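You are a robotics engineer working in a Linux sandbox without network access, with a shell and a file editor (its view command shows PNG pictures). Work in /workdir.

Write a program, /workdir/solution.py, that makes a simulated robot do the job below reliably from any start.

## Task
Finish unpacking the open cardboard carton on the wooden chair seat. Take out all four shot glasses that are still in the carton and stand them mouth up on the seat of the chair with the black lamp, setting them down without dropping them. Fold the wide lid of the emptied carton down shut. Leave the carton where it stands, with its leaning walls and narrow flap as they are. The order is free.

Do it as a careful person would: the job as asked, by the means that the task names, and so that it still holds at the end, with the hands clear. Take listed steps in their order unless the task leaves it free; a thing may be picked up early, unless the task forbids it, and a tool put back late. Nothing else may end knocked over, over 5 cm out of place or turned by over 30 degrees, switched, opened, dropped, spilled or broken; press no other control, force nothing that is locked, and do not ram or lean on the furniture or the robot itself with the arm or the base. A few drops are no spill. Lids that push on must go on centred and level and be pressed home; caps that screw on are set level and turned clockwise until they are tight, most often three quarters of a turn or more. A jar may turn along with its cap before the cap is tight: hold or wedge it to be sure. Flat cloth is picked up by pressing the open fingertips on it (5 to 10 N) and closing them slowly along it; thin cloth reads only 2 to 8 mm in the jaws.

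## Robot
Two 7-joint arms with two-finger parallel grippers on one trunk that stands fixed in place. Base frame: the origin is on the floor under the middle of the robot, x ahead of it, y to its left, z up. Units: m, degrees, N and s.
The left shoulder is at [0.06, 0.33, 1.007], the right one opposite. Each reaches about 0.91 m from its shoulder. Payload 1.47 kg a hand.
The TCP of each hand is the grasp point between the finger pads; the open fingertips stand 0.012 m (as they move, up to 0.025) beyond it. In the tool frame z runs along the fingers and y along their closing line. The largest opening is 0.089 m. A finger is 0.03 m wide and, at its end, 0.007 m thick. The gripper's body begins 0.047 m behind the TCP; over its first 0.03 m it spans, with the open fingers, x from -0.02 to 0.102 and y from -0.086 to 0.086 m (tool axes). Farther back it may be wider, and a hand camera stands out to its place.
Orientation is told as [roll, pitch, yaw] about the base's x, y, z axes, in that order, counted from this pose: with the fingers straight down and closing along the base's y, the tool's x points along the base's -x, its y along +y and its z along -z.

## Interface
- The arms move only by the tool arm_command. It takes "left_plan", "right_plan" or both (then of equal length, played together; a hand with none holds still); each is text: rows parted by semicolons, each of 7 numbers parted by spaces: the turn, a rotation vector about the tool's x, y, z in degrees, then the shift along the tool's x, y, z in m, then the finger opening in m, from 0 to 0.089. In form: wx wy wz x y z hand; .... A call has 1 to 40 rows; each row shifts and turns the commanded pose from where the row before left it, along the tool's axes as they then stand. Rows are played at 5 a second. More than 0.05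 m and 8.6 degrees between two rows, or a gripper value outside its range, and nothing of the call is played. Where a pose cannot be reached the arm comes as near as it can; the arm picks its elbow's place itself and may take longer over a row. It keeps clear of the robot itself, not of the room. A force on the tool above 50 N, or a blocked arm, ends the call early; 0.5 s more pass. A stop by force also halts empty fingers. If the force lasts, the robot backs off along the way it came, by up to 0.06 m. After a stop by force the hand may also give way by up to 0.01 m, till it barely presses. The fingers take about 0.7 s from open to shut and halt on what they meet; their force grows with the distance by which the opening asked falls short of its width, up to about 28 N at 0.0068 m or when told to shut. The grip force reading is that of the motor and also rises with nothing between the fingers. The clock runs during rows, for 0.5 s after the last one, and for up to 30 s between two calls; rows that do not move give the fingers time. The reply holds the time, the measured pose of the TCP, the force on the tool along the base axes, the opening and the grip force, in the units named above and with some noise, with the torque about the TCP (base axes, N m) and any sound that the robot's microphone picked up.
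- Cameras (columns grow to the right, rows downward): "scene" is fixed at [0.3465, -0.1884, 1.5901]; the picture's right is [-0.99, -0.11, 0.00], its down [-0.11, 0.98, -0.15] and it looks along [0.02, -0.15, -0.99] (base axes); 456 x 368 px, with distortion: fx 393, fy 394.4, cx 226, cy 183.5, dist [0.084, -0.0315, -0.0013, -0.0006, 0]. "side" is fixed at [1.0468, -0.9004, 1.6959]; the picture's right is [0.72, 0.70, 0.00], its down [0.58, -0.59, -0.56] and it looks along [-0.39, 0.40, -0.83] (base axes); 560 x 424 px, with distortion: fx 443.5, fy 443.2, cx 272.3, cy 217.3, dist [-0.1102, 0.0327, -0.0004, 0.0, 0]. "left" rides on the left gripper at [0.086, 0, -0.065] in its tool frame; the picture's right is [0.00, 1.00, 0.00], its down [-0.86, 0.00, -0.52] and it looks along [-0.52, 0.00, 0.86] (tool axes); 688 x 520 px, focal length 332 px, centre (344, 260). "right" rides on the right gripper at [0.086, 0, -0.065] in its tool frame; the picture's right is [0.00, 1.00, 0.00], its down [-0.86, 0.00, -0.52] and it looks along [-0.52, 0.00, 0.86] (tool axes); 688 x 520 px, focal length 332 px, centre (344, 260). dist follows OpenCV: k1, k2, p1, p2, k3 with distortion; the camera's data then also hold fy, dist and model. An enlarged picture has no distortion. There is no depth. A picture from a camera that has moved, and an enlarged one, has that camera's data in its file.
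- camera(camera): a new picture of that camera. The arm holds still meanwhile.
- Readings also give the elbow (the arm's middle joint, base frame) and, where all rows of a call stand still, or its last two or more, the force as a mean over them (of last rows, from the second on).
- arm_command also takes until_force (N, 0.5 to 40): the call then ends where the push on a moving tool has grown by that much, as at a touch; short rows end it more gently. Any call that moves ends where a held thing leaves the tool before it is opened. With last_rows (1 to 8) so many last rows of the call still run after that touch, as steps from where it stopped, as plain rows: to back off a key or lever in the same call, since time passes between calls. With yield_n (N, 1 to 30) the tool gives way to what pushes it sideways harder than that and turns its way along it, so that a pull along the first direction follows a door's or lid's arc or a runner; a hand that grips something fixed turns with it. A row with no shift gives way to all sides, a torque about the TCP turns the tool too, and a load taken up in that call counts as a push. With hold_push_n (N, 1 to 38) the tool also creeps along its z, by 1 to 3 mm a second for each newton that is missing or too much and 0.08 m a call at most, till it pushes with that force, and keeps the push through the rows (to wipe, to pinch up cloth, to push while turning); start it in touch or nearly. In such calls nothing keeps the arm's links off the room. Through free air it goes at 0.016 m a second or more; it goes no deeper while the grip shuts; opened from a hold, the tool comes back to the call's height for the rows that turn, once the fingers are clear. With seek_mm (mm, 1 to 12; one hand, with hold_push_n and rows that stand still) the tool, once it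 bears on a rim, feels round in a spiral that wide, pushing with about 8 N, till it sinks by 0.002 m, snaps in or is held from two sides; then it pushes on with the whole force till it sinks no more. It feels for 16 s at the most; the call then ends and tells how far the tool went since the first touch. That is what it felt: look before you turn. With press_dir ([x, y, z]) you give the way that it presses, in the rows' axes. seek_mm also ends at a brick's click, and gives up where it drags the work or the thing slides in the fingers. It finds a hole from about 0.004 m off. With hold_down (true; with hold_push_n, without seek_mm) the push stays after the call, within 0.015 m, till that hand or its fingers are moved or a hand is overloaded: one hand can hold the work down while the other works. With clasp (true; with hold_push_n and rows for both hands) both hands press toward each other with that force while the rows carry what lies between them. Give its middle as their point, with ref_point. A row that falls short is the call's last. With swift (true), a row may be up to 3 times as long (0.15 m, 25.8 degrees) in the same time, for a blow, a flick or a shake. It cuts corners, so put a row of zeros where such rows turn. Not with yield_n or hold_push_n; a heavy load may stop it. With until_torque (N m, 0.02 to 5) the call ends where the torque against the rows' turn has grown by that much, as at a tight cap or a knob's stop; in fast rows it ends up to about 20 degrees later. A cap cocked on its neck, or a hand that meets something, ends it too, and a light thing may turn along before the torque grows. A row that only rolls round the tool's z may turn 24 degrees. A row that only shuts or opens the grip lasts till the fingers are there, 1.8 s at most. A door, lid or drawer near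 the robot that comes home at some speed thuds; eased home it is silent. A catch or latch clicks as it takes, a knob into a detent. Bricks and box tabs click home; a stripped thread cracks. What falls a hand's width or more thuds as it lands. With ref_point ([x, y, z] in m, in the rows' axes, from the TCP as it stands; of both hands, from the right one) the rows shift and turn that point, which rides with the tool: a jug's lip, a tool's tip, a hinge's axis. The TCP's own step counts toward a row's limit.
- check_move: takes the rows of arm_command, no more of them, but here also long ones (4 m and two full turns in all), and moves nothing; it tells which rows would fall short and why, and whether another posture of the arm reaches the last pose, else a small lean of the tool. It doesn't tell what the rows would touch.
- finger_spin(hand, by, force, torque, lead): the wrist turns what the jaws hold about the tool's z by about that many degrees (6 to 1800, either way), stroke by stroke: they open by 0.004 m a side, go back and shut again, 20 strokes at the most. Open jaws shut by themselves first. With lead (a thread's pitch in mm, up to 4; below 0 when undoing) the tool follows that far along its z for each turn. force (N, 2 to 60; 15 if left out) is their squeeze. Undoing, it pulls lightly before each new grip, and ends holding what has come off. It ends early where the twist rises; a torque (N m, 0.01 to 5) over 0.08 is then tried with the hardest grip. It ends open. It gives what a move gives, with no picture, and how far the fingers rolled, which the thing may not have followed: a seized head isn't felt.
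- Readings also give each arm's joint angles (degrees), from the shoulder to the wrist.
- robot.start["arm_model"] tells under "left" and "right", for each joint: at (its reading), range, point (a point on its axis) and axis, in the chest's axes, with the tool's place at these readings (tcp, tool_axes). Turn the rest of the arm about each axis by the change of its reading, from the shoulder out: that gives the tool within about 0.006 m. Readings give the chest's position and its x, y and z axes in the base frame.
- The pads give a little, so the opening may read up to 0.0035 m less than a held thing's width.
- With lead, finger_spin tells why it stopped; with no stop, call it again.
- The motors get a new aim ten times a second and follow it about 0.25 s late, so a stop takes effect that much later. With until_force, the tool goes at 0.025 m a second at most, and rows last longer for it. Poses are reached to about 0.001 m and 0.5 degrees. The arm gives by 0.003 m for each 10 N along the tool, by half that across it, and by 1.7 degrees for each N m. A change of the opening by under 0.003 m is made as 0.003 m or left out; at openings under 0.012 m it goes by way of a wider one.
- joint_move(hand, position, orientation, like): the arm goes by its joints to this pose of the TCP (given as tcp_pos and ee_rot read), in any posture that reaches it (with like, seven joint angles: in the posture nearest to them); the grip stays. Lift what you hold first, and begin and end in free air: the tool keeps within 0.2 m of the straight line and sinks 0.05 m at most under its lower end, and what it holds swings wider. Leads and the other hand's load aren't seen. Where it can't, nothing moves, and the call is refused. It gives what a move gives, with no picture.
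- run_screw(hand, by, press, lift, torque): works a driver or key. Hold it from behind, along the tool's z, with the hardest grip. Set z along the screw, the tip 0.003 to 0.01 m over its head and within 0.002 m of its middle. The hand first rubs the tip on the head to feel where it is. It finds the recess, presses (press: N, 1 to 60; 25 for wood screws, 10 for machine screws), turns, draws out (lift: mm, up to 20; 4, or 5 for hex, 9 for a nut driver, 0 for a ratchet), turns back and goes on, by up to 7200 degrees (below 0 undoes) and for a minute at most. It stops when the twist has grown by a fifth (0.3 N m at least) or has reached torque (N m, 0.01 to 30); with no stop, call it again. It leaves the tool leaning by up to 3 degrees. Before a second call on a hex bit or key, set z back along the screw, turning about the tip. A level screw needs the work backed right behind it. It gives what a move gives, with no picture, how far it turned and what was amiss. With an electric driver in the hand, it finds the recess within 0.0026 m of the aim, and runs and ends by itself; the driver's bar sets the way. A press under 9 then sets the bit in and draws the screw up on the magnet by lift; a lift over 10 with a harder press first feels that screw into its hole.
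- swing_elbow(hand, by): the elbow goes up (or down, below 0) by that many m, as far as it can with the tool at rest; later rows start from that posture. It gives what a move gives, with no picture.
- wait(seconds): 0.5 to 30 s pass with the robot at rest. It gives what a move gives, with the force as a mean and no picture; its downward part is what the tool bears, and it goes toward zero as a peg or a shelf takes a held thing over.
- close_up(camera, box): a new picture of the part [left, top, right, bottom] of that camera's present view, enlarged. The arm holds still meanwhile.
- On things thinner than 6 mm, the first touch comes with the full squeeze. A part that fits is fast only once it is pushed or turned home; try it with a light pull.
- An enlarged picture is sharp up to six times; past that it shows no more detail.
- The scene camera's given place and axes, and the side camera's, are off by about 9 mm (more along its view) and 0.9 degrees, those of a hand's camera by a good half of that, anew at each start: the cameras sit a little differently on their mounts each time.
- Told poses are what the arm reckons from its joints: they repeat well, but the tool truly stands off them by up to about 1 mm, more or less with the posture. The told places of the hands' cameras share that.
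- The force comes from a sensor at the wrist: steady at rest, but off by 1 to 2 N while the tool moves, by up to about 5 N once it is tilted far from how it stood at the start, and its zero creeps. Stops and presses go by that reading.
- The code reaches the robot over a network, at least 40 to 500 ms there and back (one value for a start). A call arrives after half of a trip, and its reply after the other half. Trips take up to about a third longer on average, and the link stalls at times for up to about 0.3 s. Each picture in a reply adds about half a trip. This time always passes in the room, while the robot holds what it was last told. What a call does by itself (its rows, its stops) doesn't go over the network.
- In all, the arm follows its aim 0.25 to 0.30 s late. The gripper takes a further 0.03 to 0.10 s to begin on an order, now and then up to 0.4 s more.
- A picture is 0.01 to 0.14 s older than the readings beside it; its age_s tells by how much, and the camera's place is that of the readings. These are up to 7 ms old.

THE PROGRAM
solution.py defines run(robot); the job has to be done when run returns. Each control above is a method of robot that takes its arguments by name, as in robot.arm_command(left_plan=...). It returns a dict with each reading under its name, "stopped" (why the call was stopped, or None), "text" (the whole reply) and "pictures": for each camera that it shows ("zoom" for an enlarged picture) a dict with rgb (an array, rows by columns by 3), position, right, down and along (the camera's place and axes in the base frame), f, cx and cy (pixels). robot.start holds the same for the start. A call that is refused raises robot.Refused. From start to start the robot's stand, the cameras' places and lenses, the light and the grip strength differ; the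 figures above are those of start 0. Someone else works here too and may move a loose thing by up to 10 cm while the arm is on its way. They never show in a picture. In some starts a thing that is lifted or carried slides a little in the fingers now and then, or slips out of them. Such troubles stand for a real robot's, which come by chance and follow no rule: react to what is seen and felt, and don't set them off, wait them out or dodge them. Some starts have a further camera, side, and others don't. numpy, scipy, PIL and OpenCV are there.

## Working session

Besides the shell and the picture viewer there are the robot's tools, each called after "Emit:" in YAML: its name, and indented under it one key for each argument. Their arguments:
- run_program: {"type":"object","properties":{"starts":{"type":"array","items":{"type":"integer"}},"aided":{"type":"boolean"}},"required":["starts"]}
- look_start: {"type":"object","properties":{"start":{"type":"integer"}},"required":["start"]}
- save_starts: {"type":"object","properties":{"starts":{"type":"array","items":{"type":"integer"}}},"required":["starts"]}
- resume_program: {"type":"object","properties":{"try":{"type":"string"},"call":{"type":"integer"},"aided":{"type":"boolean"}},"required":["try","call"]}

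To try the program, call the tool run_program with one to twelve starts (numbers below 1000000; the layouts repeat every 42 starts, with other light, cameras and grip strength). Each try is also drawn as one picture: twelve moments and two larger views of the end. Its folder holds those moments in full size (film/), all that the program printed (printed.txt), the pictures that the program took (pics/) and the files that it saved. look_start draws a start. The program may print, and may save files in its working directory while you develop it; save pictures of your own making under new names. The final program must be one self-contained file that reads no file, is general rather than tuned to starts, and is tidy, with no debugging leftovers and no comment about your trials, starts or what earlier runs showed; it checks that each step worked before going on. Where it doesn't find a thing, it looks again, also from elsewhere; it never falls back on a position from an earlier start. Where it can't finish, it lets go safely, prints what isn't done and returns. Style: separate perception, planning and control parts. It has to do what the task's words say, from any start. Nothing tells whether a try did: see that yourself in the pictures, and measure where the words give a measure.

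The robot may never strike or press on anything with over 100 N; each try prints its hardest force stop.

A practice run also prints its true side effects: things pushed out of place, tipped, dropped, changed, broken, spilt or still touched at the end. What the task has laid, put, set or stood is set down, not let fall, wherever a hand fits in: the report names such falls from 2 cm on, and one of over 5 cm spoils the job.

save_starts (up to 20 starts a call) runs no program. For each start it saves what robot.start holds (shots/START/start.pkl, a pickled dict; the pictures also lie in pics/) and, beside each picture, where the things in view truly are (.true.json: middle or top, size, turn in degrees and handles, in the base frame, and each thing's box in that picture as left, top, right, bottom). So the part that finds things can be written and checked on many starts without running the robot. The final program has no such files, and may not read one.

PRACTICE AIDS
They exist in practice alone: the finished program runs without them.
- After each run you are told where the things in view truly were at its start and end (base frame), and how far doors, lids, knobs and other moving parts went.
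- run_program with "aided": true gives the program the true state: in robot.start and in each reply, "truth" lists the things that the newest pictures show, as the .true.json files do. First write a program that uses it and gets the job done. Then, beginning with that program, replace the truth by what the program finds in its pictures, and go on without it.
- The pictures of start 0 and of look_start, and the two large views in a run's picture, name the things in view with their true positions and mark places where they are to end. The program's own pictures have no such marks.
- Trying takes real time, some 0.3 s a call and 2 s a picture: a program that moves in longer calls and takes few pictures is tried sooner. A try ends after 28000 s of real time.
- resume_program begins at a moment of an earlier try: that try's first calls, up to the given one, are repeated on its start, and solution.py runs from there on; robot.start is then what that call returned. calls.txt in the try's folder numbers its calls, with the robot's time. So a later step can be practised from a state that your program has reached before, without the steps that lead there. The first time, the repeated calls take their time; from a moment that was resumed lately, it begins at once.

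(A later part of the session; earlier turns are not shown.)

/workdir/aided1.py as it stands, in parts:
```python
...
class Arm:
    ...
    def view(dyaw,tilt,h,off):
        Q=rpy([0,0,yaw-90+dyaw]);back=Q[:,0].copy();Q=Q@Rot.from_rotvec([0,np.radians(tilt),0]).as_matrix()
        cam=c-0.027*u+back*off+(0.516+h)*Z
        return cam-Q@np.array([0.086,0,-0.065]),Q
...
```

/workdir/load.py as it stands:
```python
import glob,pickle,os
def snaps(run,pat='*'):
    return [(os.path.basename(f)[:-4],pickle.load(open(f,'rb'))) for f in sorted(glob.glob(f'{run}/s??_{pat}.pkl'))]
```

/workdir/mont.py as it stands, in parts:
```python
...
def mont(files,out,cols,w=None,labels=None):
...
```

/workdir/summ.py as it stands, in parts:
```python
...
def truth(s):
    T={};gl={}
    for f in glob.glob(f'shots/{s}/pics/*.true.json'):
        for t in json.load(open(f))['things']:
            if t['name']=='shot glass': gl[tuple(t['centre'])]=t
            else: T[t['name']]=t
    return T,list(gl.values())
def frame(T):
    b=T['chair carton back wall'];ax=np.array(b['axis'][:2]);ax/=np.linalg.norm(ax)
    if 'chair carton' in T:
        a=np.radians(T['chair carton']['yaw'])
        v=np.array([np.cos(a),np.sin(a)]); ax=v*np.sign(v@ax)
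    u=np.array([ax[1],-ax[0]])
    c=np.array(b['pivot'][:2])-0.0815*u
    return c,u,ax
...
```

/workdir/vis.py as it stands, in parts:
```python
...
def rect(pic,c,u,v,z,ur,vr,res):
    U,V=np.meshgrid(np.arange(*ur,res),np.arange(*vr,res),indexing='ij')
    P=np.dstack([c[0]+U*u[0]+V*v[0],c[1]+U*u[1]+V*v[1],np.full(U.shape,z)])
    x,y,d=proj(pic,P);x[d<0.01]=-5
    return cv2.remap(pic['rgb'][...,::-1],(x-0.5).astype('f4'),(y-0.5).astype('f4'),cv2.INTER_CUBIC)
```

View /workdir/view/a.png

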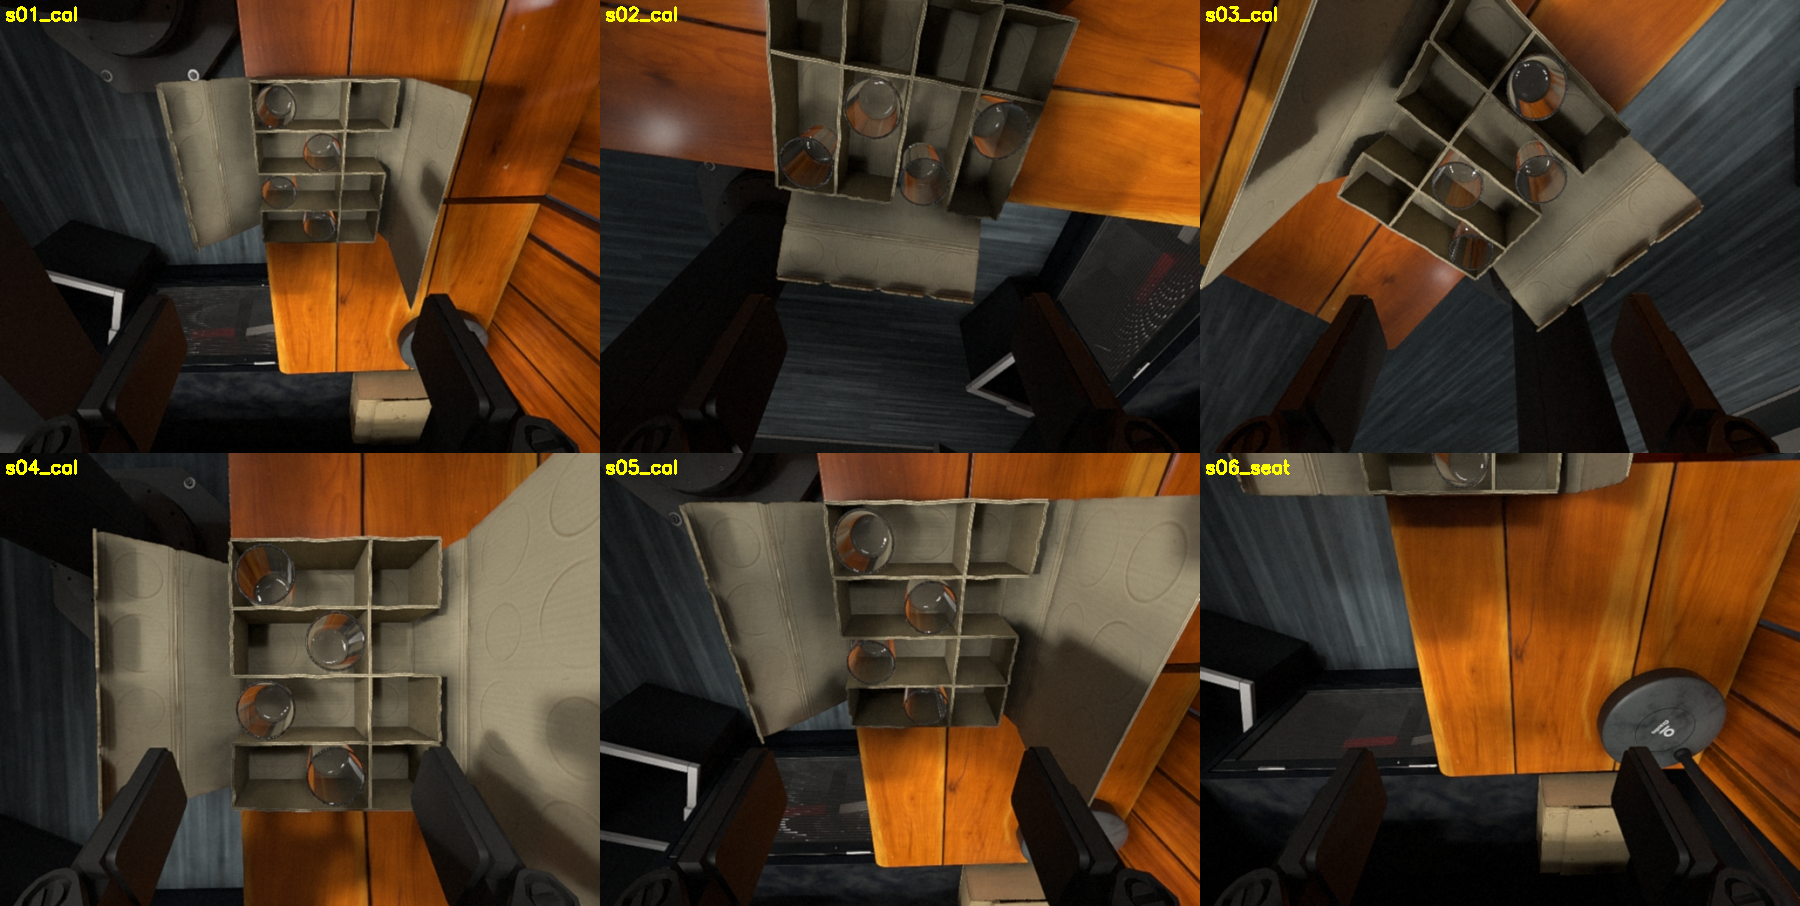

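View /workdir/view/b.png

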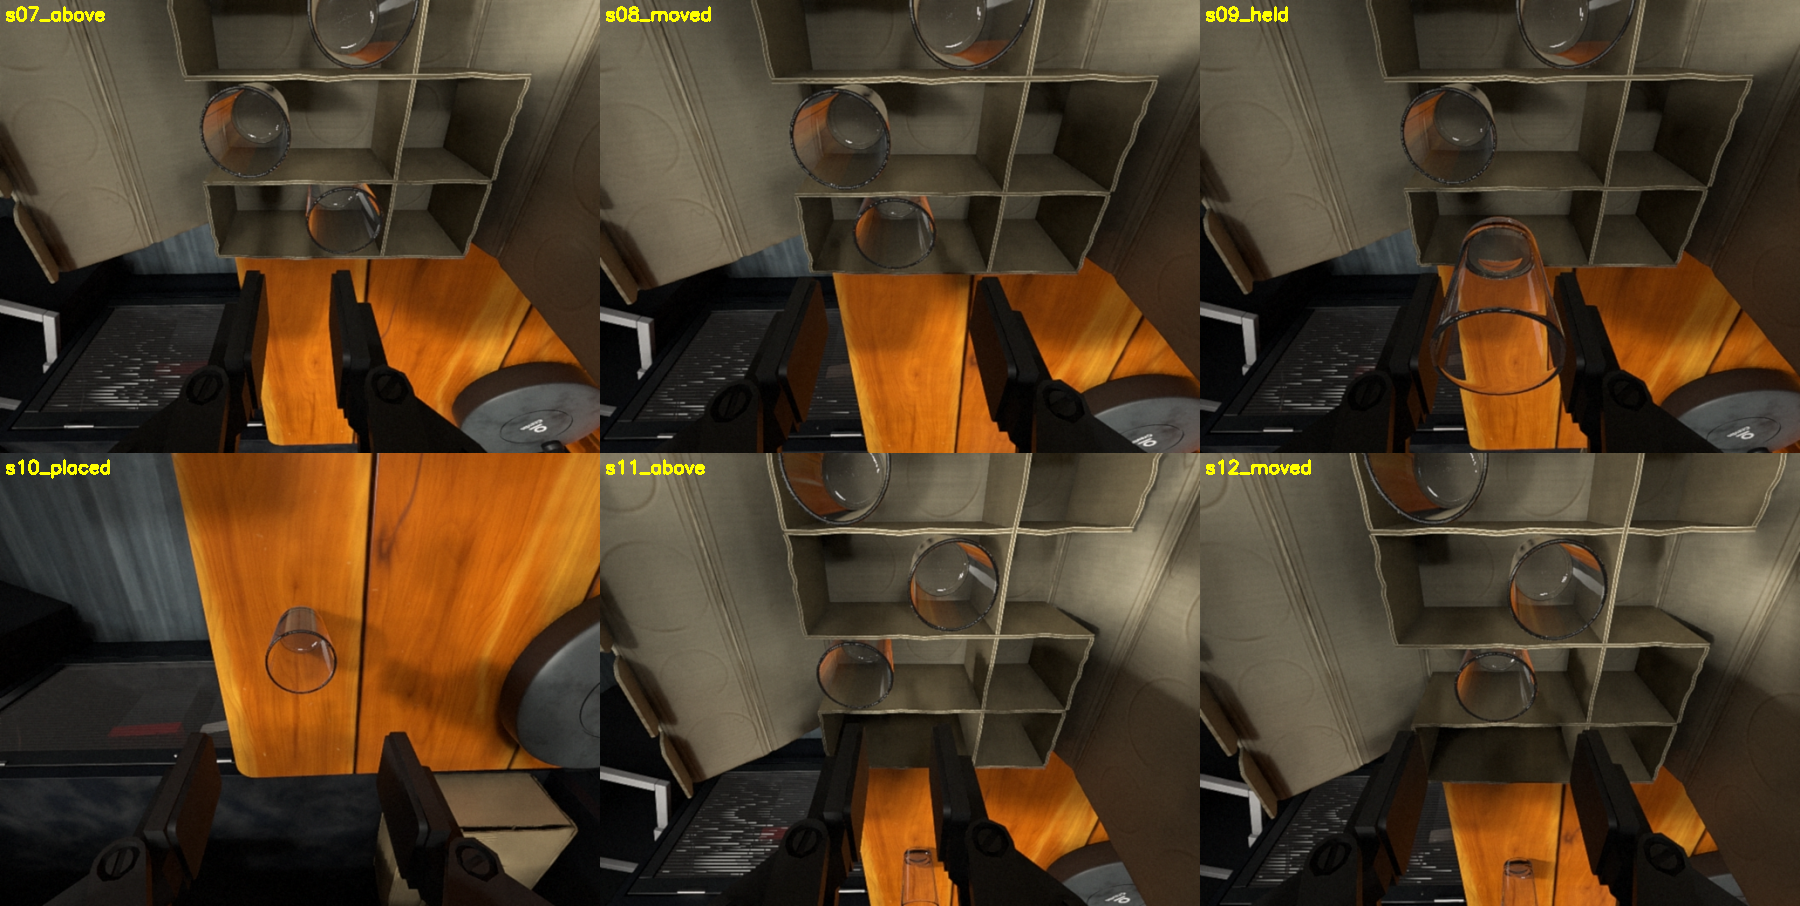

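View /workdir/view/c.png

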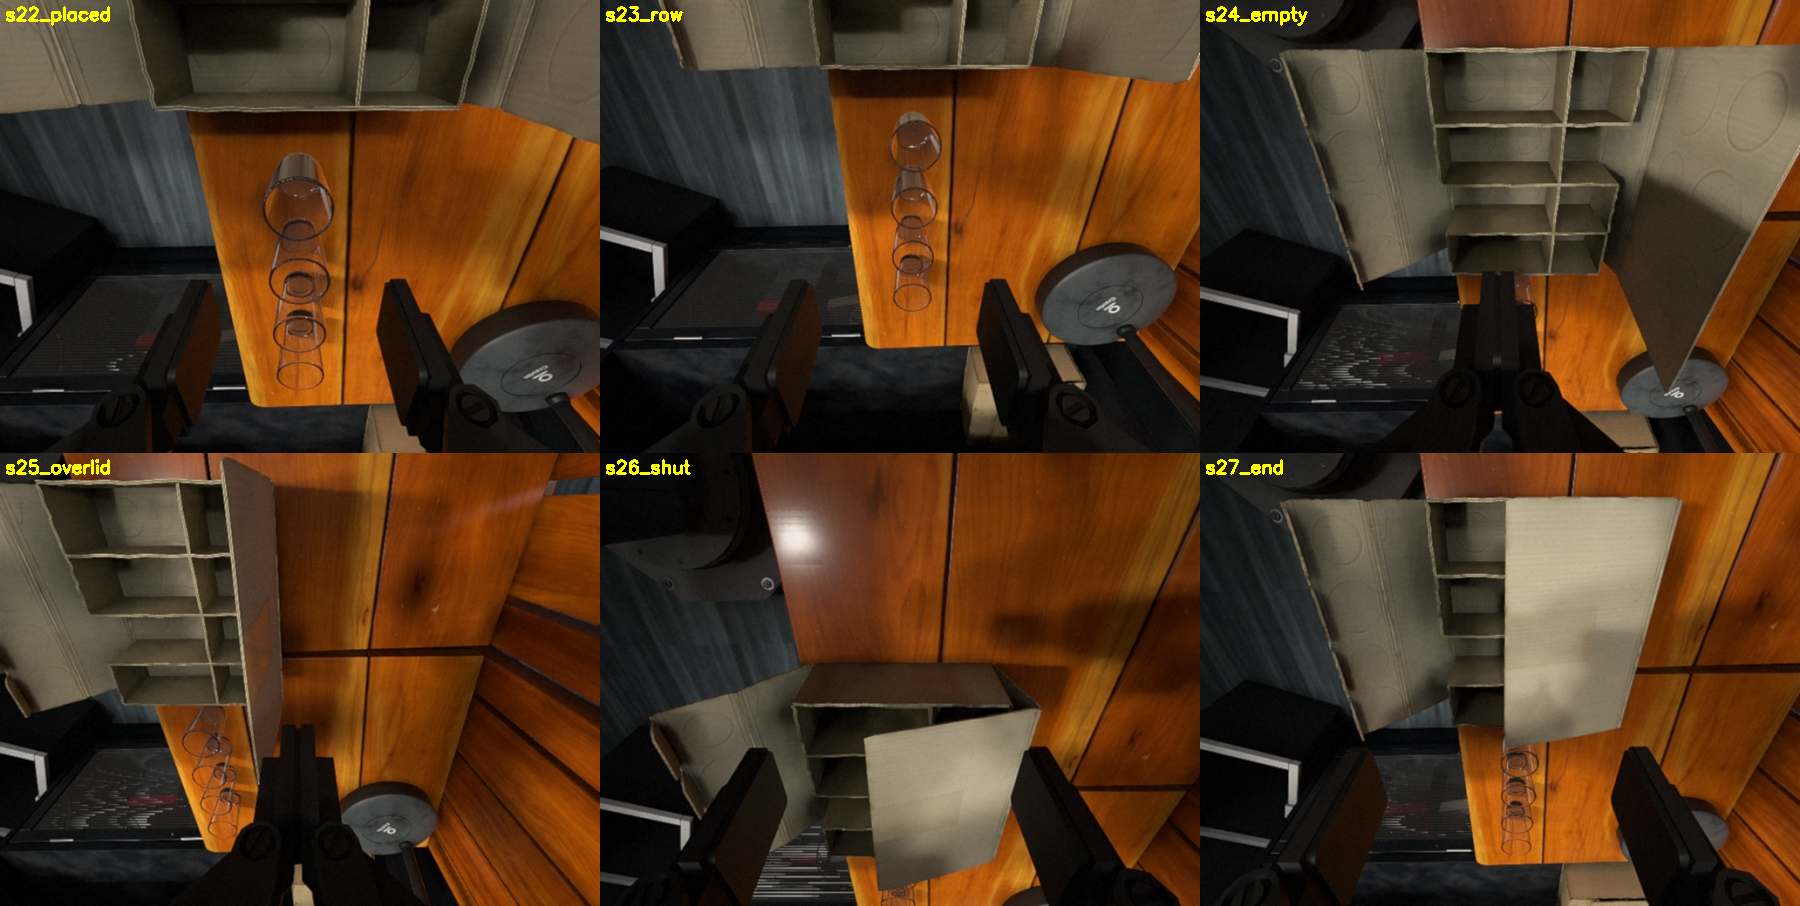

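```bash
cd /workdir && python -c "
from load import *;from mont import *;from vis import *
import glob
ims=[];L=[]
for s in range(0,20):
    st=pickle.load(open(f'shots/{s}/start.pkl','rb'))
    T,g=truth(s)
    try:c,u,v=frame(T)
    except: continue
    ims.append(rect(st['pictures']['scene'],c,u,v,0.515,(-0.25,0.45),(-0.6,0.25),0.002));L.append(s)
mont(ims,'view/a.png',5,w=380,labels=L)
"
```

```text
(no output)
```

View /workdir/view/a.png

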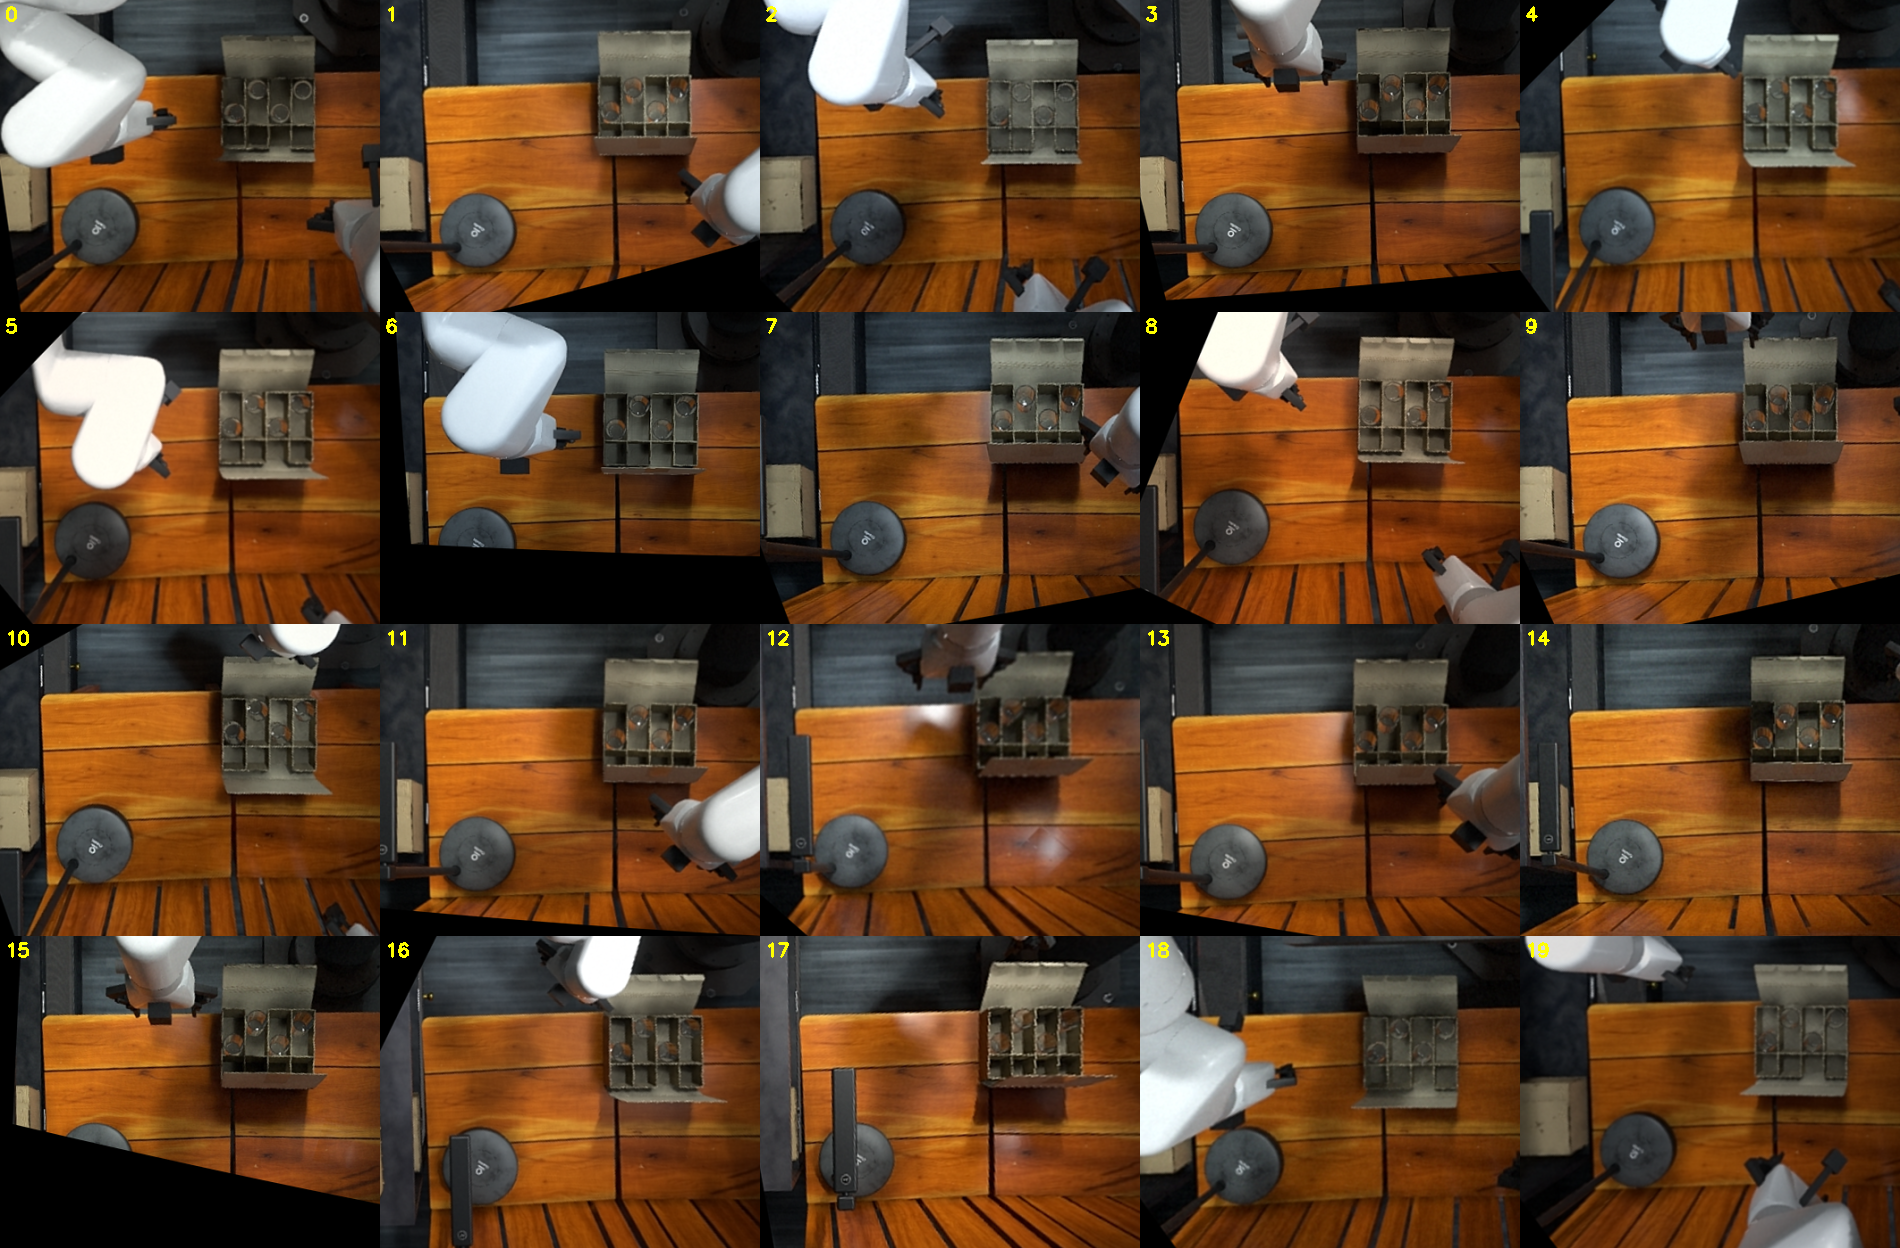

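```bash
cd /workdir && python -c "
from load import *;from mont import *;from vis import *
ims=[];L=[]
for s in (0,2,3,4,5,6):
  S=snaps(f'runs/010_start{s}')
  for k,gi in ((1,0),(2,1),(4,2),(5,3),(7,0),(8,0),(12,1),(10,None),(22,None)):
    n,d=S[k]
    G=[np.array(t['centre']) for t in d['truth'] if t['name']=='shot glass']
    if k>=7: g=min(G,key=lambda g:np.linalg.norm((g-d['tcp'])[:2]))
    else: g=G[gi%len(G)]
    ims.append(rect(d,g,[1,0],[0,1],g[2]+0.032,(-0.035,0.035),(-0.035,0.035),0.00035));L.append(f'{s} {n[1:]}')
mont(ims,'view/a.png',9,w=210,labels=L)
"
```

```text
(no output)
```

View /workdir/view/a.png

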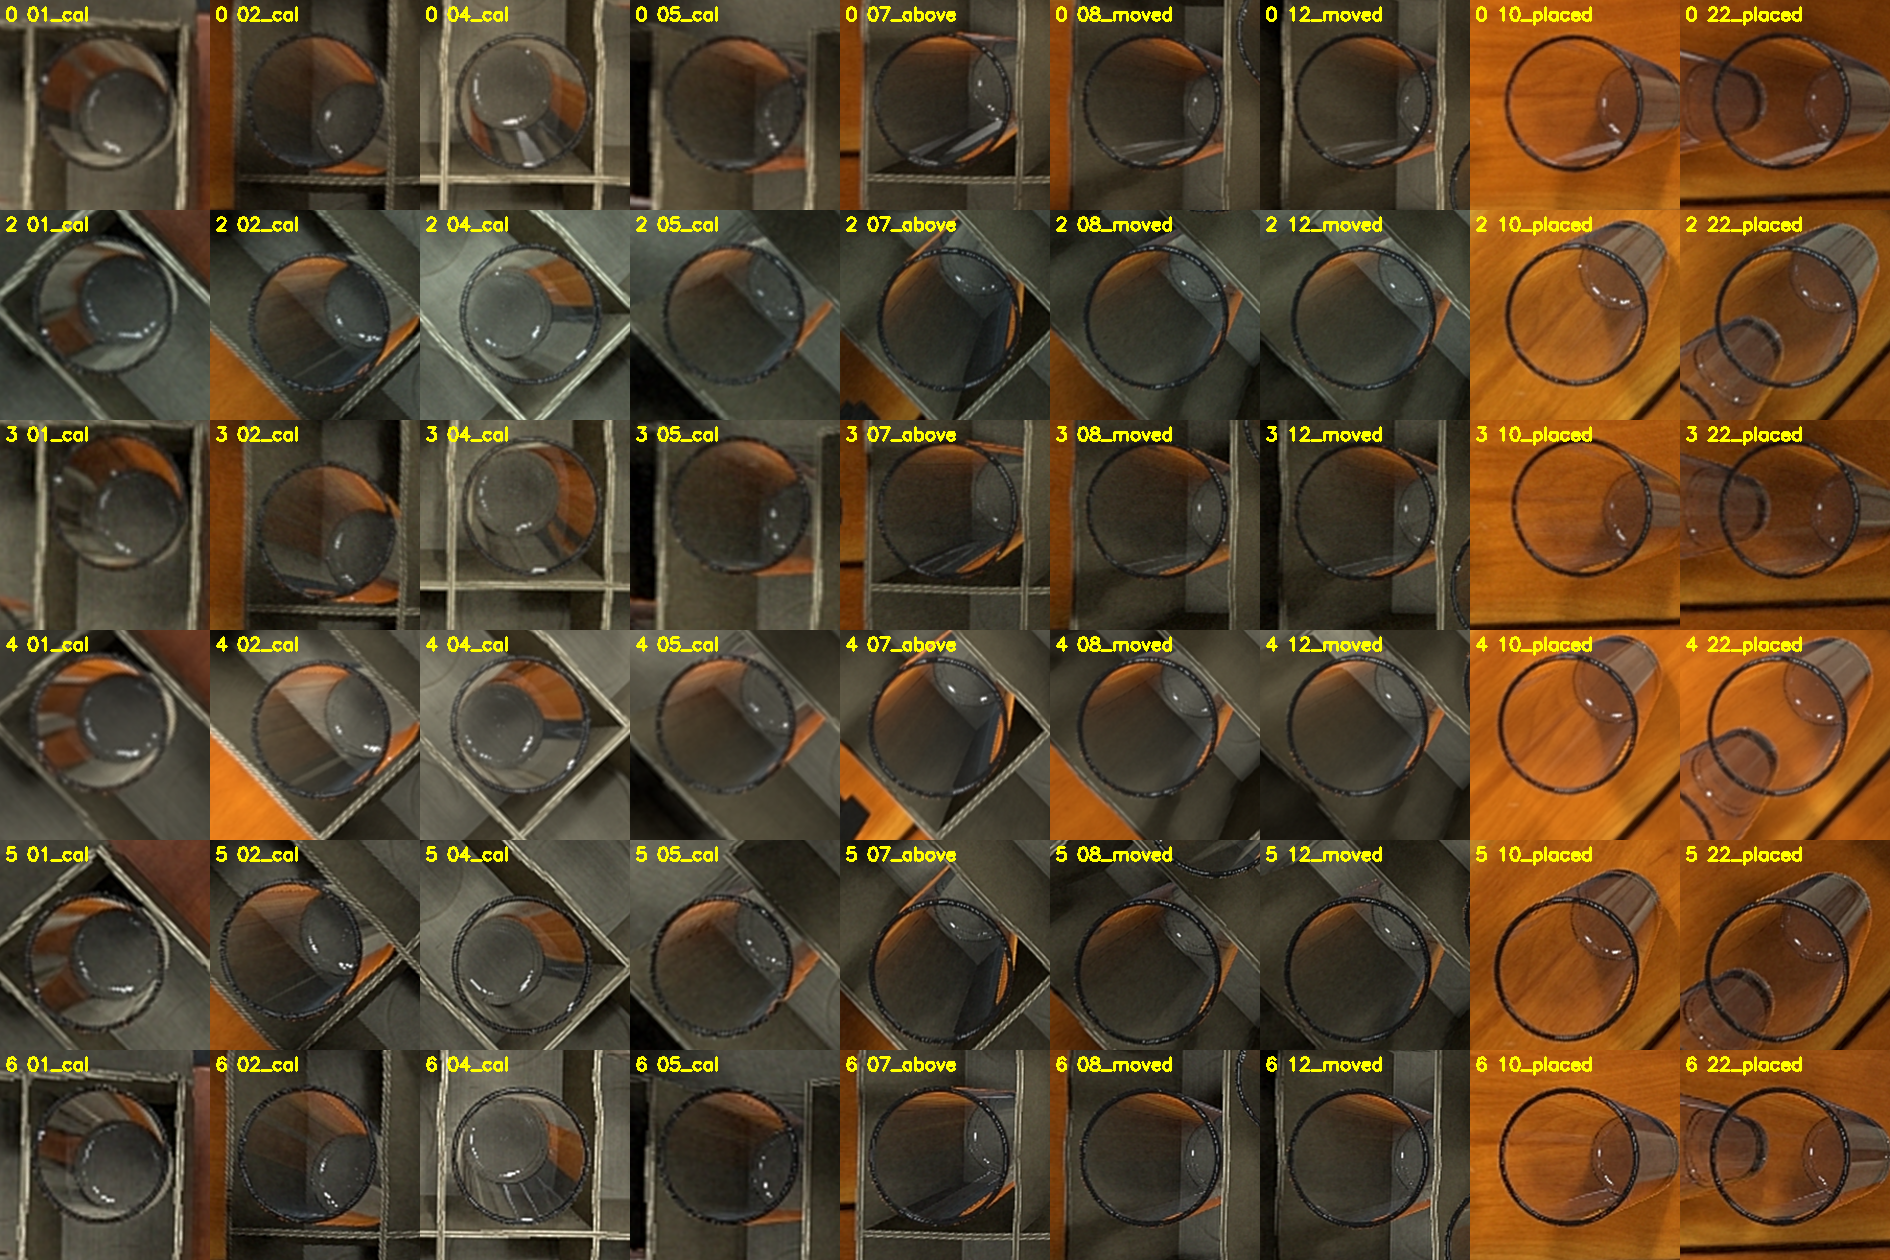

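```bash
cd /workdir && cat > per.py <<'EOF'
import cv2
import numpy as np
from scipy.optimize import least_squares
from scipy.spatial.transform import Rotation

UP = np.array([0.0, 0.0, 1.0])
RIM_RADIUS = 0.0222
HALF_WIDTH, FRONT, CROSS, BACK = 0.103, -0.081, 0.027, 0.081


class Frame:
    def __init__(self, origin, yaw=0.0):
        self.origin, self.yaw = np.array(origin, float), float(yaw)
        self.axes = Rotation.from_euler("z", yaw, degrees=True).as_matrix()
        self.u, self.v = self.axes[:, 0], self.axes[:, 1]

    def point(self, u, v, z=0.0):
        return self.origin + np.stack(np.broadcast_arrays(u, v, z), -1) @ self.axes.T

    def local(self, point):
        return (point - self.origin) @ self.axes


class View:
    def __init__(self, picture, mount=np.zeros(6)):
        self.picture = picture
        told = np.column_stack([picture[k] for k in ("right", "down", "along")])
        self.position = np.array(picture["position"]) + told @ mount[:3]
        self.axes = told @ Rotation.from_rotvec(mount[3:]).as_matrix()

    def project(self, points):
        pic = self.picture
        x, y, depth = np.moveaxis((points - self.position) @ self.axes, -1, 0)
        x, y = x / np.maximum(depth, 1e-3), y / np.maximum(depth, 1e-3)
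        r = np.minimum(x * x + y * y, 1.5)
        k1, k2, p1, p2, k3 = pic.get("dist", np.zeros(5))
        gain = 1 + r * (k1 + r * (k2 + r * k3))
        x, y = (x * gain + 2 * p1 * x * y + p2 * (r + 2 * x * x),
                y * gain + 2 * p2 * x * y + p1 * (r + 2 * y * y))
        return pic["f"] * x + pic["cx"] - 0.5, pic.get("fy", pic["f"]) * y + pic["cy"] - 0.5

    def sample(self, points):
        x, y = (np.clip(c, -9, 9999).astype(np.float32) for c in self.project(points))
        rgb = self.picture["rgb"].astype(np.float32)
        seen = (x >= 0) & (y >= 0) & (x <= rgb.shape[1] - 1) & (y <= rgb.shape[0] - 1)
        return np.maximum(cv2.remap(rgb, x, y, cv2.INTER_CUBIC, borderMode=cv2.BORDER_REPLICATE), 0), seen


class TopView:
    def __init__(self, view, frame, half, cell):
        self.frame, self.cell = frame, cell
        self.middle = np.round(np.broadcast_to(half, 2) / cell).astype(int)
        self.u, self.v = np.meshgrid(*(np.arange(-n, n + 1) * cell for n in self.middle), indexing="ij")
        self.rgb, self.seen = view.sample(frame.point(self.u, self.v))

    def blur(self, image, sigma):
        return cv2.GaussianBlur(image.astype(np.float32), (0, 0), sigma / self.cell)

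    def bends(self, image, sigma, faint):
        smooth = self.blur(image, sigma)
        uu, uv, vv = (cv2.Sobel(smooth, cv2.CV_32F, dv, du, scale=0.25) * (sigma / self.cell) ** 2
                      for du, dv in ((2, 0), (1, 1), (0, 2)))
        size = np.sqrt(uu ** 2 + 2 * uv ** 2 + vv ** 2 + faint ** 2)
        return [part / size * self.seen for part in (uu, uv, vv)]

    def match(self, bends, points, normals):
        reach = int(np.abs(points).max() / self.cell) + 2
        place = points / self.cell + reach
        corner = np.floor(place).astype(int)
        total = 0
        nu, nv = normals.T
        for part, weight in zip(bends, (nu * nu, 2 * nu * nv, nv * nv)):
            kernel = np.zeros((2 * reach + 1,) * 2, np.float32)
            for step in ((0, 0), (0, 1), (1, 0), (1, 1)):
                share = np.prod(1 - np.abs(place - corner - step), axis=1)
                np.add.at(kernel, tuple((corner + step).T), share * weight / len(points))
            total = total + cv2.filter2D(part, -1, kernel, borderType=cv2.BORDER_CONSTANT)
        return total

    def peak(self, score):
        i, j = np.unravel_index(np.argmax(score), score.shape)
        near = np.pad(score, 1, "edge")[i:i + 3, j:j + 3]
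        shift = [np.clip(0.5 * (a - c) / min(a - 2 * b + c, -1e-9), -0.5, 0.5) for a, b, c in (near[:, 1], near[1])]
        return float(score[i, j]), self.frame.point(*((np.array([i, j]) + shift - self.middle) * self.cell))


def warmth(rgb):
    return (rgb[..., 0] - rgb[..., 2]) / (rgb.sum(-1) + 20)


def brightness(rgb):
    return np.log(rgb.mean(-1) + 10)


def grid_lines():
    points, normals = [], []
    for v in np.linspace(-HALF_WIDTH, HALF_WIDTH, 5):
        for u in np.arange(FRONT, BACK, 0.002):
            points.append((u, v)), normals.append((0, 1))
    for u in (FRONT, CROSS, CROSS, BACK):
        for v in np.arange(-HALF_WIDTH, HALF_WIDTH, 0.002):
            points.append((u, v)), normals.append((1, 0))
    return np.array(points), np.array(normals, float)


def rim_score(view, frame, half, cell=0.0005, radius=RIM_RADIUS, sigma=0.0008, blue=0.5, faint=0.02):
    top = TopView(view, frame, np.add(half, radius + 0.004), cell)
    dark = np.log(top.rgb[..., 0] + 10) - blue * np.log(top.rgb[..., 2] + 10)
    turn = np.linspace(0, 2 * np.pi, 240, endpoint=False)
    normals = np.column_stack([np.cos(turn), np.sin(turn)])
    return top, top.match(top.bends(dark, sigma, faint), radius * normals, normals)
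EOF
cat > t1.py <<'EOF'
from per import *
from load import *
import itertools
D=[]
for s in (0,2,3,4,5,6,7,8):
    D+= [(s,n,d) for n,d in snaps(f'runs/010_start{s}') if n[4:] in('cal','above','moved','placed','row')]
print(D[0][2]['right'],D[0][2]['position'],D[0][2].keys())
items=[]
for s,n,d in D:
    V=View(d)
    G=[np.array(t['centre'])+0.032*UP for t in d['truth'] if t['name']=='shot glass']
    if n[4:]!='cal': G=[min(G,key=lambda g:np.linalg.norm((g-d['tcp'])[:2]))]
    for g in G: items.append((s,n,V,g))
items=items[::3]
print(len(items))
for blue,sigma,faint,radius in [(0.5,.0008,.02,.0222),(0,.0008,.02,.0222),(1,.0008,.02,.0222),(0.7,.0008,.01,.0222),(0.5,.0008,.01,.0222),(0.5,.0008,.005,.0222),(0.5,.0006,.01,.0222),(0.5,.0011,.01,.0222),(0.5,.0008,.01,.0218),(0.5,.0008,.01,.0226)]:
    R={}
    for s,n,V,g in items:
        top,sc=rim_score(V,Frame(g),0.04,blue=blue,sigma=sigma,faint=faint,radius=radius)
        near=np.hypot(top.u,top.v)<0.012
        a,p=top.peak(np.where(near,sc,-1))
        q=top.frame.local(p)
        far=(np.hypot(top.u-q[0],top.v-q[1])>0.003)&(np.hypot(top.u,top.v)<0.04)
        R.setdefault(n[4:],[]).append((a,sc[far].max()))
    print(blue,sigma,faint,radius,{k:(np.round([np.min(np.array(x)[:,0]),np.median(np.array(x)[:,0]),np.max(np.array(x)[:,1]),np.min(np.array(x)[:,0]/np.array(x)[:,1])],2).tolist()) for k,x in R.items()})
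EOF
time python t1.py
```

```text
[ 0.9998 -0.0193  0.0025] [ 0.3651 -0.1417  0.8562] dict_keys(['position', 'right', 'down', 'along', 'f', 'cx', 'cy', 'age_s', 'rgb', 'truth', 'tcp', 'R', 'w'])
88
0.5 0.0008 0.02 0.0222 {'cal': [0.36, 0.74, 0.38, 1.13], 'moved': [0.22, 0.73, 0.34, 0.82]}
0 0.0008 0.02 0.0222 {'cal': [0.3, 0.59, 0.41, 0.87], 'moved': [0.2, 0.71, 0.36, 0.7]}
1 0.0008 0.02 0.0222 {'cal': [0.4, 0.7, 0.42, 1.19], 'moved': [0.39, 0.66, 0.32, 1.53]}
0.7 0.0008 0.01 0.0222 {'cal': [0.45, 0.81, 0.36, 1.55], 'moved': [0.22, 0.76, 0.36, 0.92]}
0.5 0.0008 0.01 0.0222 {'cal': [0.37, 0.78, 0.39, 1.11], 'moved': [0.2, 0.75, 0.38, 0.65]}
0.5 0.0008 0.005 0.0222 {'cal': [0.38, 0.79, 0.4, 1.09], 'moved': [0.19, 0.75, 0.41, 0.62]}
0.5 0.0006 0.01 0.0222 {'cal': [0.35, 0.71, 0.36, 1.12], 'moved': [0.22, 0.69, 0.34, 0.79]}
0.5 0.0011 0.01 0.0222 {'cal': [0.43, 0.83, 0.5, 1.01], 'moved': [0.22, 0.77, 0.44, 0.71]}
0.5 0.0008 0.01 0.0218 {'cal': [0.27, 0.65, 0.44, 0.89], 'moved': [0.24, 0.43, 0.36, 0.78]}
0.5 0.0008 0.01 0.0226 {'cal': [0.65, 0.78, 0.41, 1.68], 'moved': [0.35, 0.83, 0.42, 1.06]}
real	0m15.473s
user	0m14.217s
sys	0m1.065s
```

```bash
cd /workdir && cat > t2.py <<'EOF'
from per import *
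from load import *
np.set_printoptions(suppress=True,precision=2,linewidth=200)
def rim(V,g,half=0.012,radii=np.arange(.0216,.0235,.0003)):
    best=[]
    for r in radii:
        top,sc=rim_score(V,Frame(g),half,blue=0.8,sigma=0.0008,faint=0.008,radius=r)
        best.append((*top.peak(np.where(np.hypot(top.u,top.v)<half,sc,-1)),r))
    i=int(np.argmax([b[0] for b in best]));s,p,r=best[i]
    if 0<i<len(best)-1:
        a,b,c=[x[0] for x in best[i-1:i+2]];r+=0.5*(a-c)/(a-2*b+c)*(radii[1]-radii[0])
    return s,p,r
def solve(obs,G0,views,tp=0.004,rp=0.006):
    obs=[o for o in obs if o[0] in views]
    def res(x):
        out=[]
        for k,gi,d,ray in obs:
            V=View(d,x[:6]);dr=V.axes@ray;p=V.position+dr*(x[6]-V.position[2])/dr[2]
            out+=list((p[:2]-x[7+2*gi:9+2*gi])/0.0005)
        return np.r_[out,x[:3]/tp,x[3:6]/rp]
    x0=np.r_[np.zeros(6),0.516,np.array(G0)[:,:2].ravel()]
    r=least_squares(res,x0,loss='soft_l1',x_scale=0.001)
    return r.x,np.sqrt(np.mean(r.fun[:-6]**2))*0.5
OUT={}
for s in (0,2,3,4,5,6,7,8):
    S=snaps(f'runs/010_start{s}')
    G=[np.array(t['centre'])+0.032*UP for t in S[1][1]['truth'] if t['name']=='shot glass']
    obs=[];sc=[]
    for k in range(1,6):
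        d=S[k][1];V=View(d)
        for gi,g in enumerate(G):
            a,p,r=rim(V,g);sc.append(a)
            obs.append((k,gi,d,V.axes.T@(p-V.position)))
    print(s,'min score',np.min(sc))
    for views in ((1,2,3,4,5),(2,3,4,5),(1,2,3,4),(1,3,4),(1,2,4),(3,4,5)):
        x,rms=solve(obs,G,views)
        E=[];RR=[];SS=[]
        for n,d in S:
            if n[4:] in ('above','moved'):
                GG=[np.array(t['centre'])+0.032*UP for t in d['truth'] if t['name']=='shot glass']
                g=min(GG,key=lambda g:np.linalg.norm((g-d['tcp'])[:2]));g[2]=x[6]
                a,p,r=rim(View(d,x[:6]),g,0.008);E.append(d['R'].T@(p-g));RR.append(r);SS.append(a)
        E=np.array(E)*1000
        if len(views)==5: OUT[s]=x
        print('  ',views,x[:3]*1000,np.degrees(x[3:6]),'z',round(x[6]*1000,1),'rms',round(rms,2),'err',E.mean(0)[:2],abs(E).max(0)[:2],'r',round(np.mean(RR)*1000,2),'s',round(min(SS),2))
pickle.dump(OUT,open('mounts.pkl','wb'))
EOF
time python t2.py
```

```text
0 min score 0.5690034031867981
   (1, 2, 3, 4, 5) [-0.81 -1.38  0.73] [-0.03  0.17  0.1 ] z 515.4 rms 0.25 err [ 0.2  -1.82] [0.57 2.27] r 22.04 s 0.84
   (2, 3, 4, 5) [-0.7  -1.15 -0.16] [0.02 0.15 0.09] z 515.0 rms 0.23 err [-0.22 -1.76] [0.63 2.3 ] r 22.22 s 0.84
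   (1, 2, 3, 4) [-0.78 -1.6   0.44] [-0.1   0.17  0.1 ] z 515.9 rms 0.23 err [ 0.49 -1.75] [0.96 2.24] r 22.03 s 0.85
   (1, 3, 4) [-0.79 -1.23  1.82] [0.02 0.17 0.07] z 515.6 rms 0.23 err [ 0.28 -1.76] [0.72 2.12] r 21.82 s 0.84
   (1, 2, 4) [-1.14 -1.49  1.66] [-0.01  0.2   0.08] z 515.7 rms 0.15 err [ 0.52 -2.04] [0.94 2.44] r 21.83 s 0.85
   (3, 4, 5) [-0.52 -1.04  0.81] [0.05 0.11 0.12] z 515.2 rms 0.25 err [-0.06 -1.68] [0.43 2.14] r 22.07 s 0.84
2 min score 0.5595881938934326
   (1, 2, 3, 4, 5) [-3.06 -0.5   7.74] [0.24 0.66 0.4 ] z 515.1 rms 0.32 err [ 0.35 -0.82] [0.86 1.28] r 22.16 s 0.89
   (2, 3, 4, 5) [-1.54 -0.75  6.63] [0.18 0.29 0.41] z 514.7 rms 0.31 err [ 0.31 -0.32] [0.93 1.08] r 22.34 s 0.89
   (1, 2, 3, 4) [-2.86 -0.8   7.25] [0.14 0.63 0.42] z 515.7 rms 0.34 err [ 0.77 -0.77] [1.26 1.21] r 22.11 s 0.89
   (1, 3, 4) [-3.2  -1.18  6.06] [-0.01  0.73  0.23] z 516.5 rms 0.33 err [ 1.16 -0.75] [1.77 1.21] r 22.22 s 0.89
   (1, 2, 4) [-2.78 -1.36  5.34] [-0.07  0.73  0.24] z 516.5 rms 0.36 err [ 1.24 -0.36] [1.87 0.93] r 22.29 s 0.9
   (3, 4, 5) [-1.6  -1.15  3.66] [0.06 0.31 0.37] z 514.0 rms 0.28 err [-0.14 -0.29] [0.57 1.66] r 22.92 s 0.89
3 min score 0.5278276205062866
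   (1, 2, 3, 4, 5) [2.39 0.61 3.5 ] [-0.43  0.72  0.  ] z 517.1 rms 0.3 err [-1.09 -1.12] [1.44 1.6 ] r 22.28 s 0.84
   (2, 3, 4, 5) [4.26 2.28 4.03] [-0.03  0.28  0.07] z 517.2 rms 0.22 err [-1.65 -0.5 ] [2.06 1.02] r 22.17 s 0.84
   (1, 2, 3, 4) [2.15 1.38 4.04] [-0.14  0.74 -0.1 ] z 514.8 rms 0.23 err [-2.42 -1.3 ] [2.81 2.09] r 22.49 s 0.86
   (1, 3, 4) [2.57 1.42 3.11] [-0.13  0.63  0.1 ] z 514.3 rms 0.25 err [-2.72 -1.21] [3.18 2.17] r 22.72 s 0.85
   (1, 2, 4) [2.57 1.4  2.32] [-0.26  0.67  0.09] z 514.9 rms 0.21 err [-2.79 -1.07] [3.29 2.11] r 22.79 s 0.85
   (3, 4, 5) [ 4.14  2.38 -0.08] [-0.05  0.32  0.04] z 516.0 rms 0.21 err [-2.5  -0.55] [3.08 1.89] r 22.94 s 0.84
4 min score 0.482677161693573
   (1, 2, 3, 4, 5) [1.58 0.73 3.72] [0.27 0.44 0.11] z 516.0 rms 0.29 err [ 0.15 -1.25] [0.5  1.57] r 22.09 s 0.83
   (2, 3, 4, 5) [1.44 0.06 3.26] [0.11 0.47 0.09] z 515.9 rms 0.28 err [ 0.37 -1.25] [0.86 1.68] r 22.18 s 0.83
   (1, 2, 3, 4) [1.66 0.29 3.2 ] [0.11 0.44 0.12] z 517.2 rms 0.23 err [ 0.9  -1.15] [1.27 1.33] r 21.98 s 0.83
   (1, 3, 4) [ 1.68 -0.08  2.33] [-0.01  0.45  0.11] z 517.6 rms 0.18 err [ 1.18 -1.11] [1.61 1.36] r 22.03 s 0.83
   (1, 2, 4) [1.79 0.12 2.4 ] [0.03 0.45 0.12] z 517.4 rms 0.24 err [ 0.96 -1.  ] [1.4  1.28] r 22.05 s 0.83
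   (3, 4, 5) [ 1.55 -0.28  1.95] [0.03 0.44 0.2 ] z 515.4 rms 0.25 err [ 0.18 -1.25] [0.54 1.85] r 22.43 s 0.83
5 min score 0.6154198050498962
   (1, 2, 3, 4, 5) [-5.4  -3.66  3.7 ] [0.68 0.4  0.66] z 516.1 rms 0.3 err [-0.54 -0.62] [1.04 1.28] r 22.31 s 0.89
   (2, 3, 4, 5) [-4.42 -4.21  3.07] [0.56 0.17 0.62] z 515.9 rms 0.32 err [-0.47 -0.26] [0.99 0.98] r 22.41 s 0.89
   (1, 2, 3, 4) [-5.5  -3.97  3.21] [0.58 0.44 0.61] z 516.8 rms 0.27 err [-0.1  -0.59] [0.55 1.16] r 22.27 s 0.9
   (1, 3, 4) [-6.08 -4.82  1.63] [0.29 0.62 0.25] z 518.2 rms 0.29 err [ 0.78 -0.64] [1.27 1.19] r 22.29 s 0.9
   (1, 2, 4) [-5.5  -5.12  1.01] [0.25 0.64 0.26] z 518.2 rms 0.24 err [ 0.89 -0.04] [1.29 0.91] r 22.37 s 0.89
   (3, 4, 5) [-4.46 -4.93  1.95] [0.39 0.18 0.52] z 515.7 rms 0.37 err [-0.34 -0.23] [0.86 1.2 ] r 22.58 s 0.9
6 min score 0.6684579849243164
   (1, 2, 3, 4, 5) [-2.2   0.52  2.78] [0.25 0.33 0.18] z 517.3 rms 0.2 err [-0.86 -0.78] [1.17 1.53] r 21.9 s 0.89
   (2, 3, 4, 5) [-1.39  0.2   2.33] [0.17 0.14 0.18] z 517.2 rms 0.19 err [-0.81 -0.53] [1.11 1.29] r 21.97 s 0.88
   (1, 2, 3, 4) [-2.07  0.4   2.6 ] [0.21 0.31 0.2 ] z 517.5 rms 0.19 err [-0.75 -0.74] [1.02 1.49] r 21.89 s 0.89
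   (1, 3, 4) [-2.18 -0.1   0.94] [0.04 0.34 0.13] z 518.0 rms 0.18 err [-0.41 -0.74] [0.72 1.36] r 22.05 s 0.89
   (1, 2, 4) [-1.83 -0.06  0.87] [0.03 0.36 0.12] z 518.0 rms 0.19 err [-0.47 -0.32] [0.75 0.95] r 22.04 s 0.89
   (3, 4, 5) [-1.51 -0.02  0.13] [0.1  0.17 0.09] z 516.7 rms 0.19 err [-1.12 -0.54] [1.31 0.84] r 22.35 s 0.88
7 min score 0.31484782695770264
   (1, 2, 3, 4, 5) [-4.45 -5.27  2.74] [ 0.52  0.25 -0.17] z 515.2 rms 0.94 err [-1.87 -0.21] [2.63 0.65] r 21.86 s 0.83
   (2, 3, 4, 5) [-2.98 -6.99  1.05] [ 0.14 -0.09 -0.26] z 514.7 rms 0.36 err [-1.64  0.29] [2.35 0.84] r 22.23 s 0.82
   (1, 2, 3, 4) [-3.54 -5.99  2.88] [0.15 0.13 0.04] z 518.9 rms 0.97 err [0.04 0.13] [1.02 1.01] r 21.6 s 0.77
   (1, 3, 4) [-3.59 -5.97  2.48] [0.18 0.13 0.1 ] z 518.4 rms 1.1 err [-0.17  0.13] [1.18 0.85] r 21.6 s 0.82
   (1, 2, 4) [-3.4  -6.39  1.48] [-0.02  0.16  0.09] z 519.4 rms 1.03 err [0.26 0.4 ] [1.15 1.13] r 21.6 s 0.82
   (3, 4, 5) [-3.04 -7.09  0.55] [ 0.14 -0.09 -0.08] z 514.2 rms 0.39 err [-1.82  0.25] [2.65 0.74] r 22.33 s 0.81
8 min score 0.5681177377700806
   (1, 2, 3, 4, 5) [ 0.8  -0.44 -0.05] [0.08 0.81 0.15] z 516.4 rms 0.27 err [ 1.51 -0.49] [2.11 0.88] r 21.66 s 0.82
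   (2, 3, 4, 5) [ 1.21 -0.08 -0.67] [0.16 0.72 0.14] z 516.1 rms 0.28 err [ 1.14 -0.35] [1.86 0.86] r 21.8 s 0.83
   (1, 2, 3, 4) [ 0.59 -0.58 -0.33] [0.04 0.86 0.09] z 516.6 rms 0.24 err [ 1.65 -0.56] [2.28 0.93] r 21.67 s 0.83
   (1, 3, 4) [ 0.69 -0.31  0.35] [0.13 0.83 0.18] z 516.1 rms 0.23 err [ 1.42 -0.57] [2.01 1.  ] r 21.65 s 0.82
   (1, 2, 4) [ 0.49 -0.55 -0.13] [0.05 0.85 0.14] z 516.5 rms 0.17 err [ 1.61 -0.7 ] [2.21 1.05] r 21.65 s 0.82
   (3, 4, 5) [ 1.57 -0.21 -0.95] [0.14 0.62 0.41] z 515.8 rms 0.27 err [ 1.11 -0.28] [1.71 0.99] r 21.88 s 0.83
real	0m30.361s
user	0m29.487s
sys	0m0.785s
```

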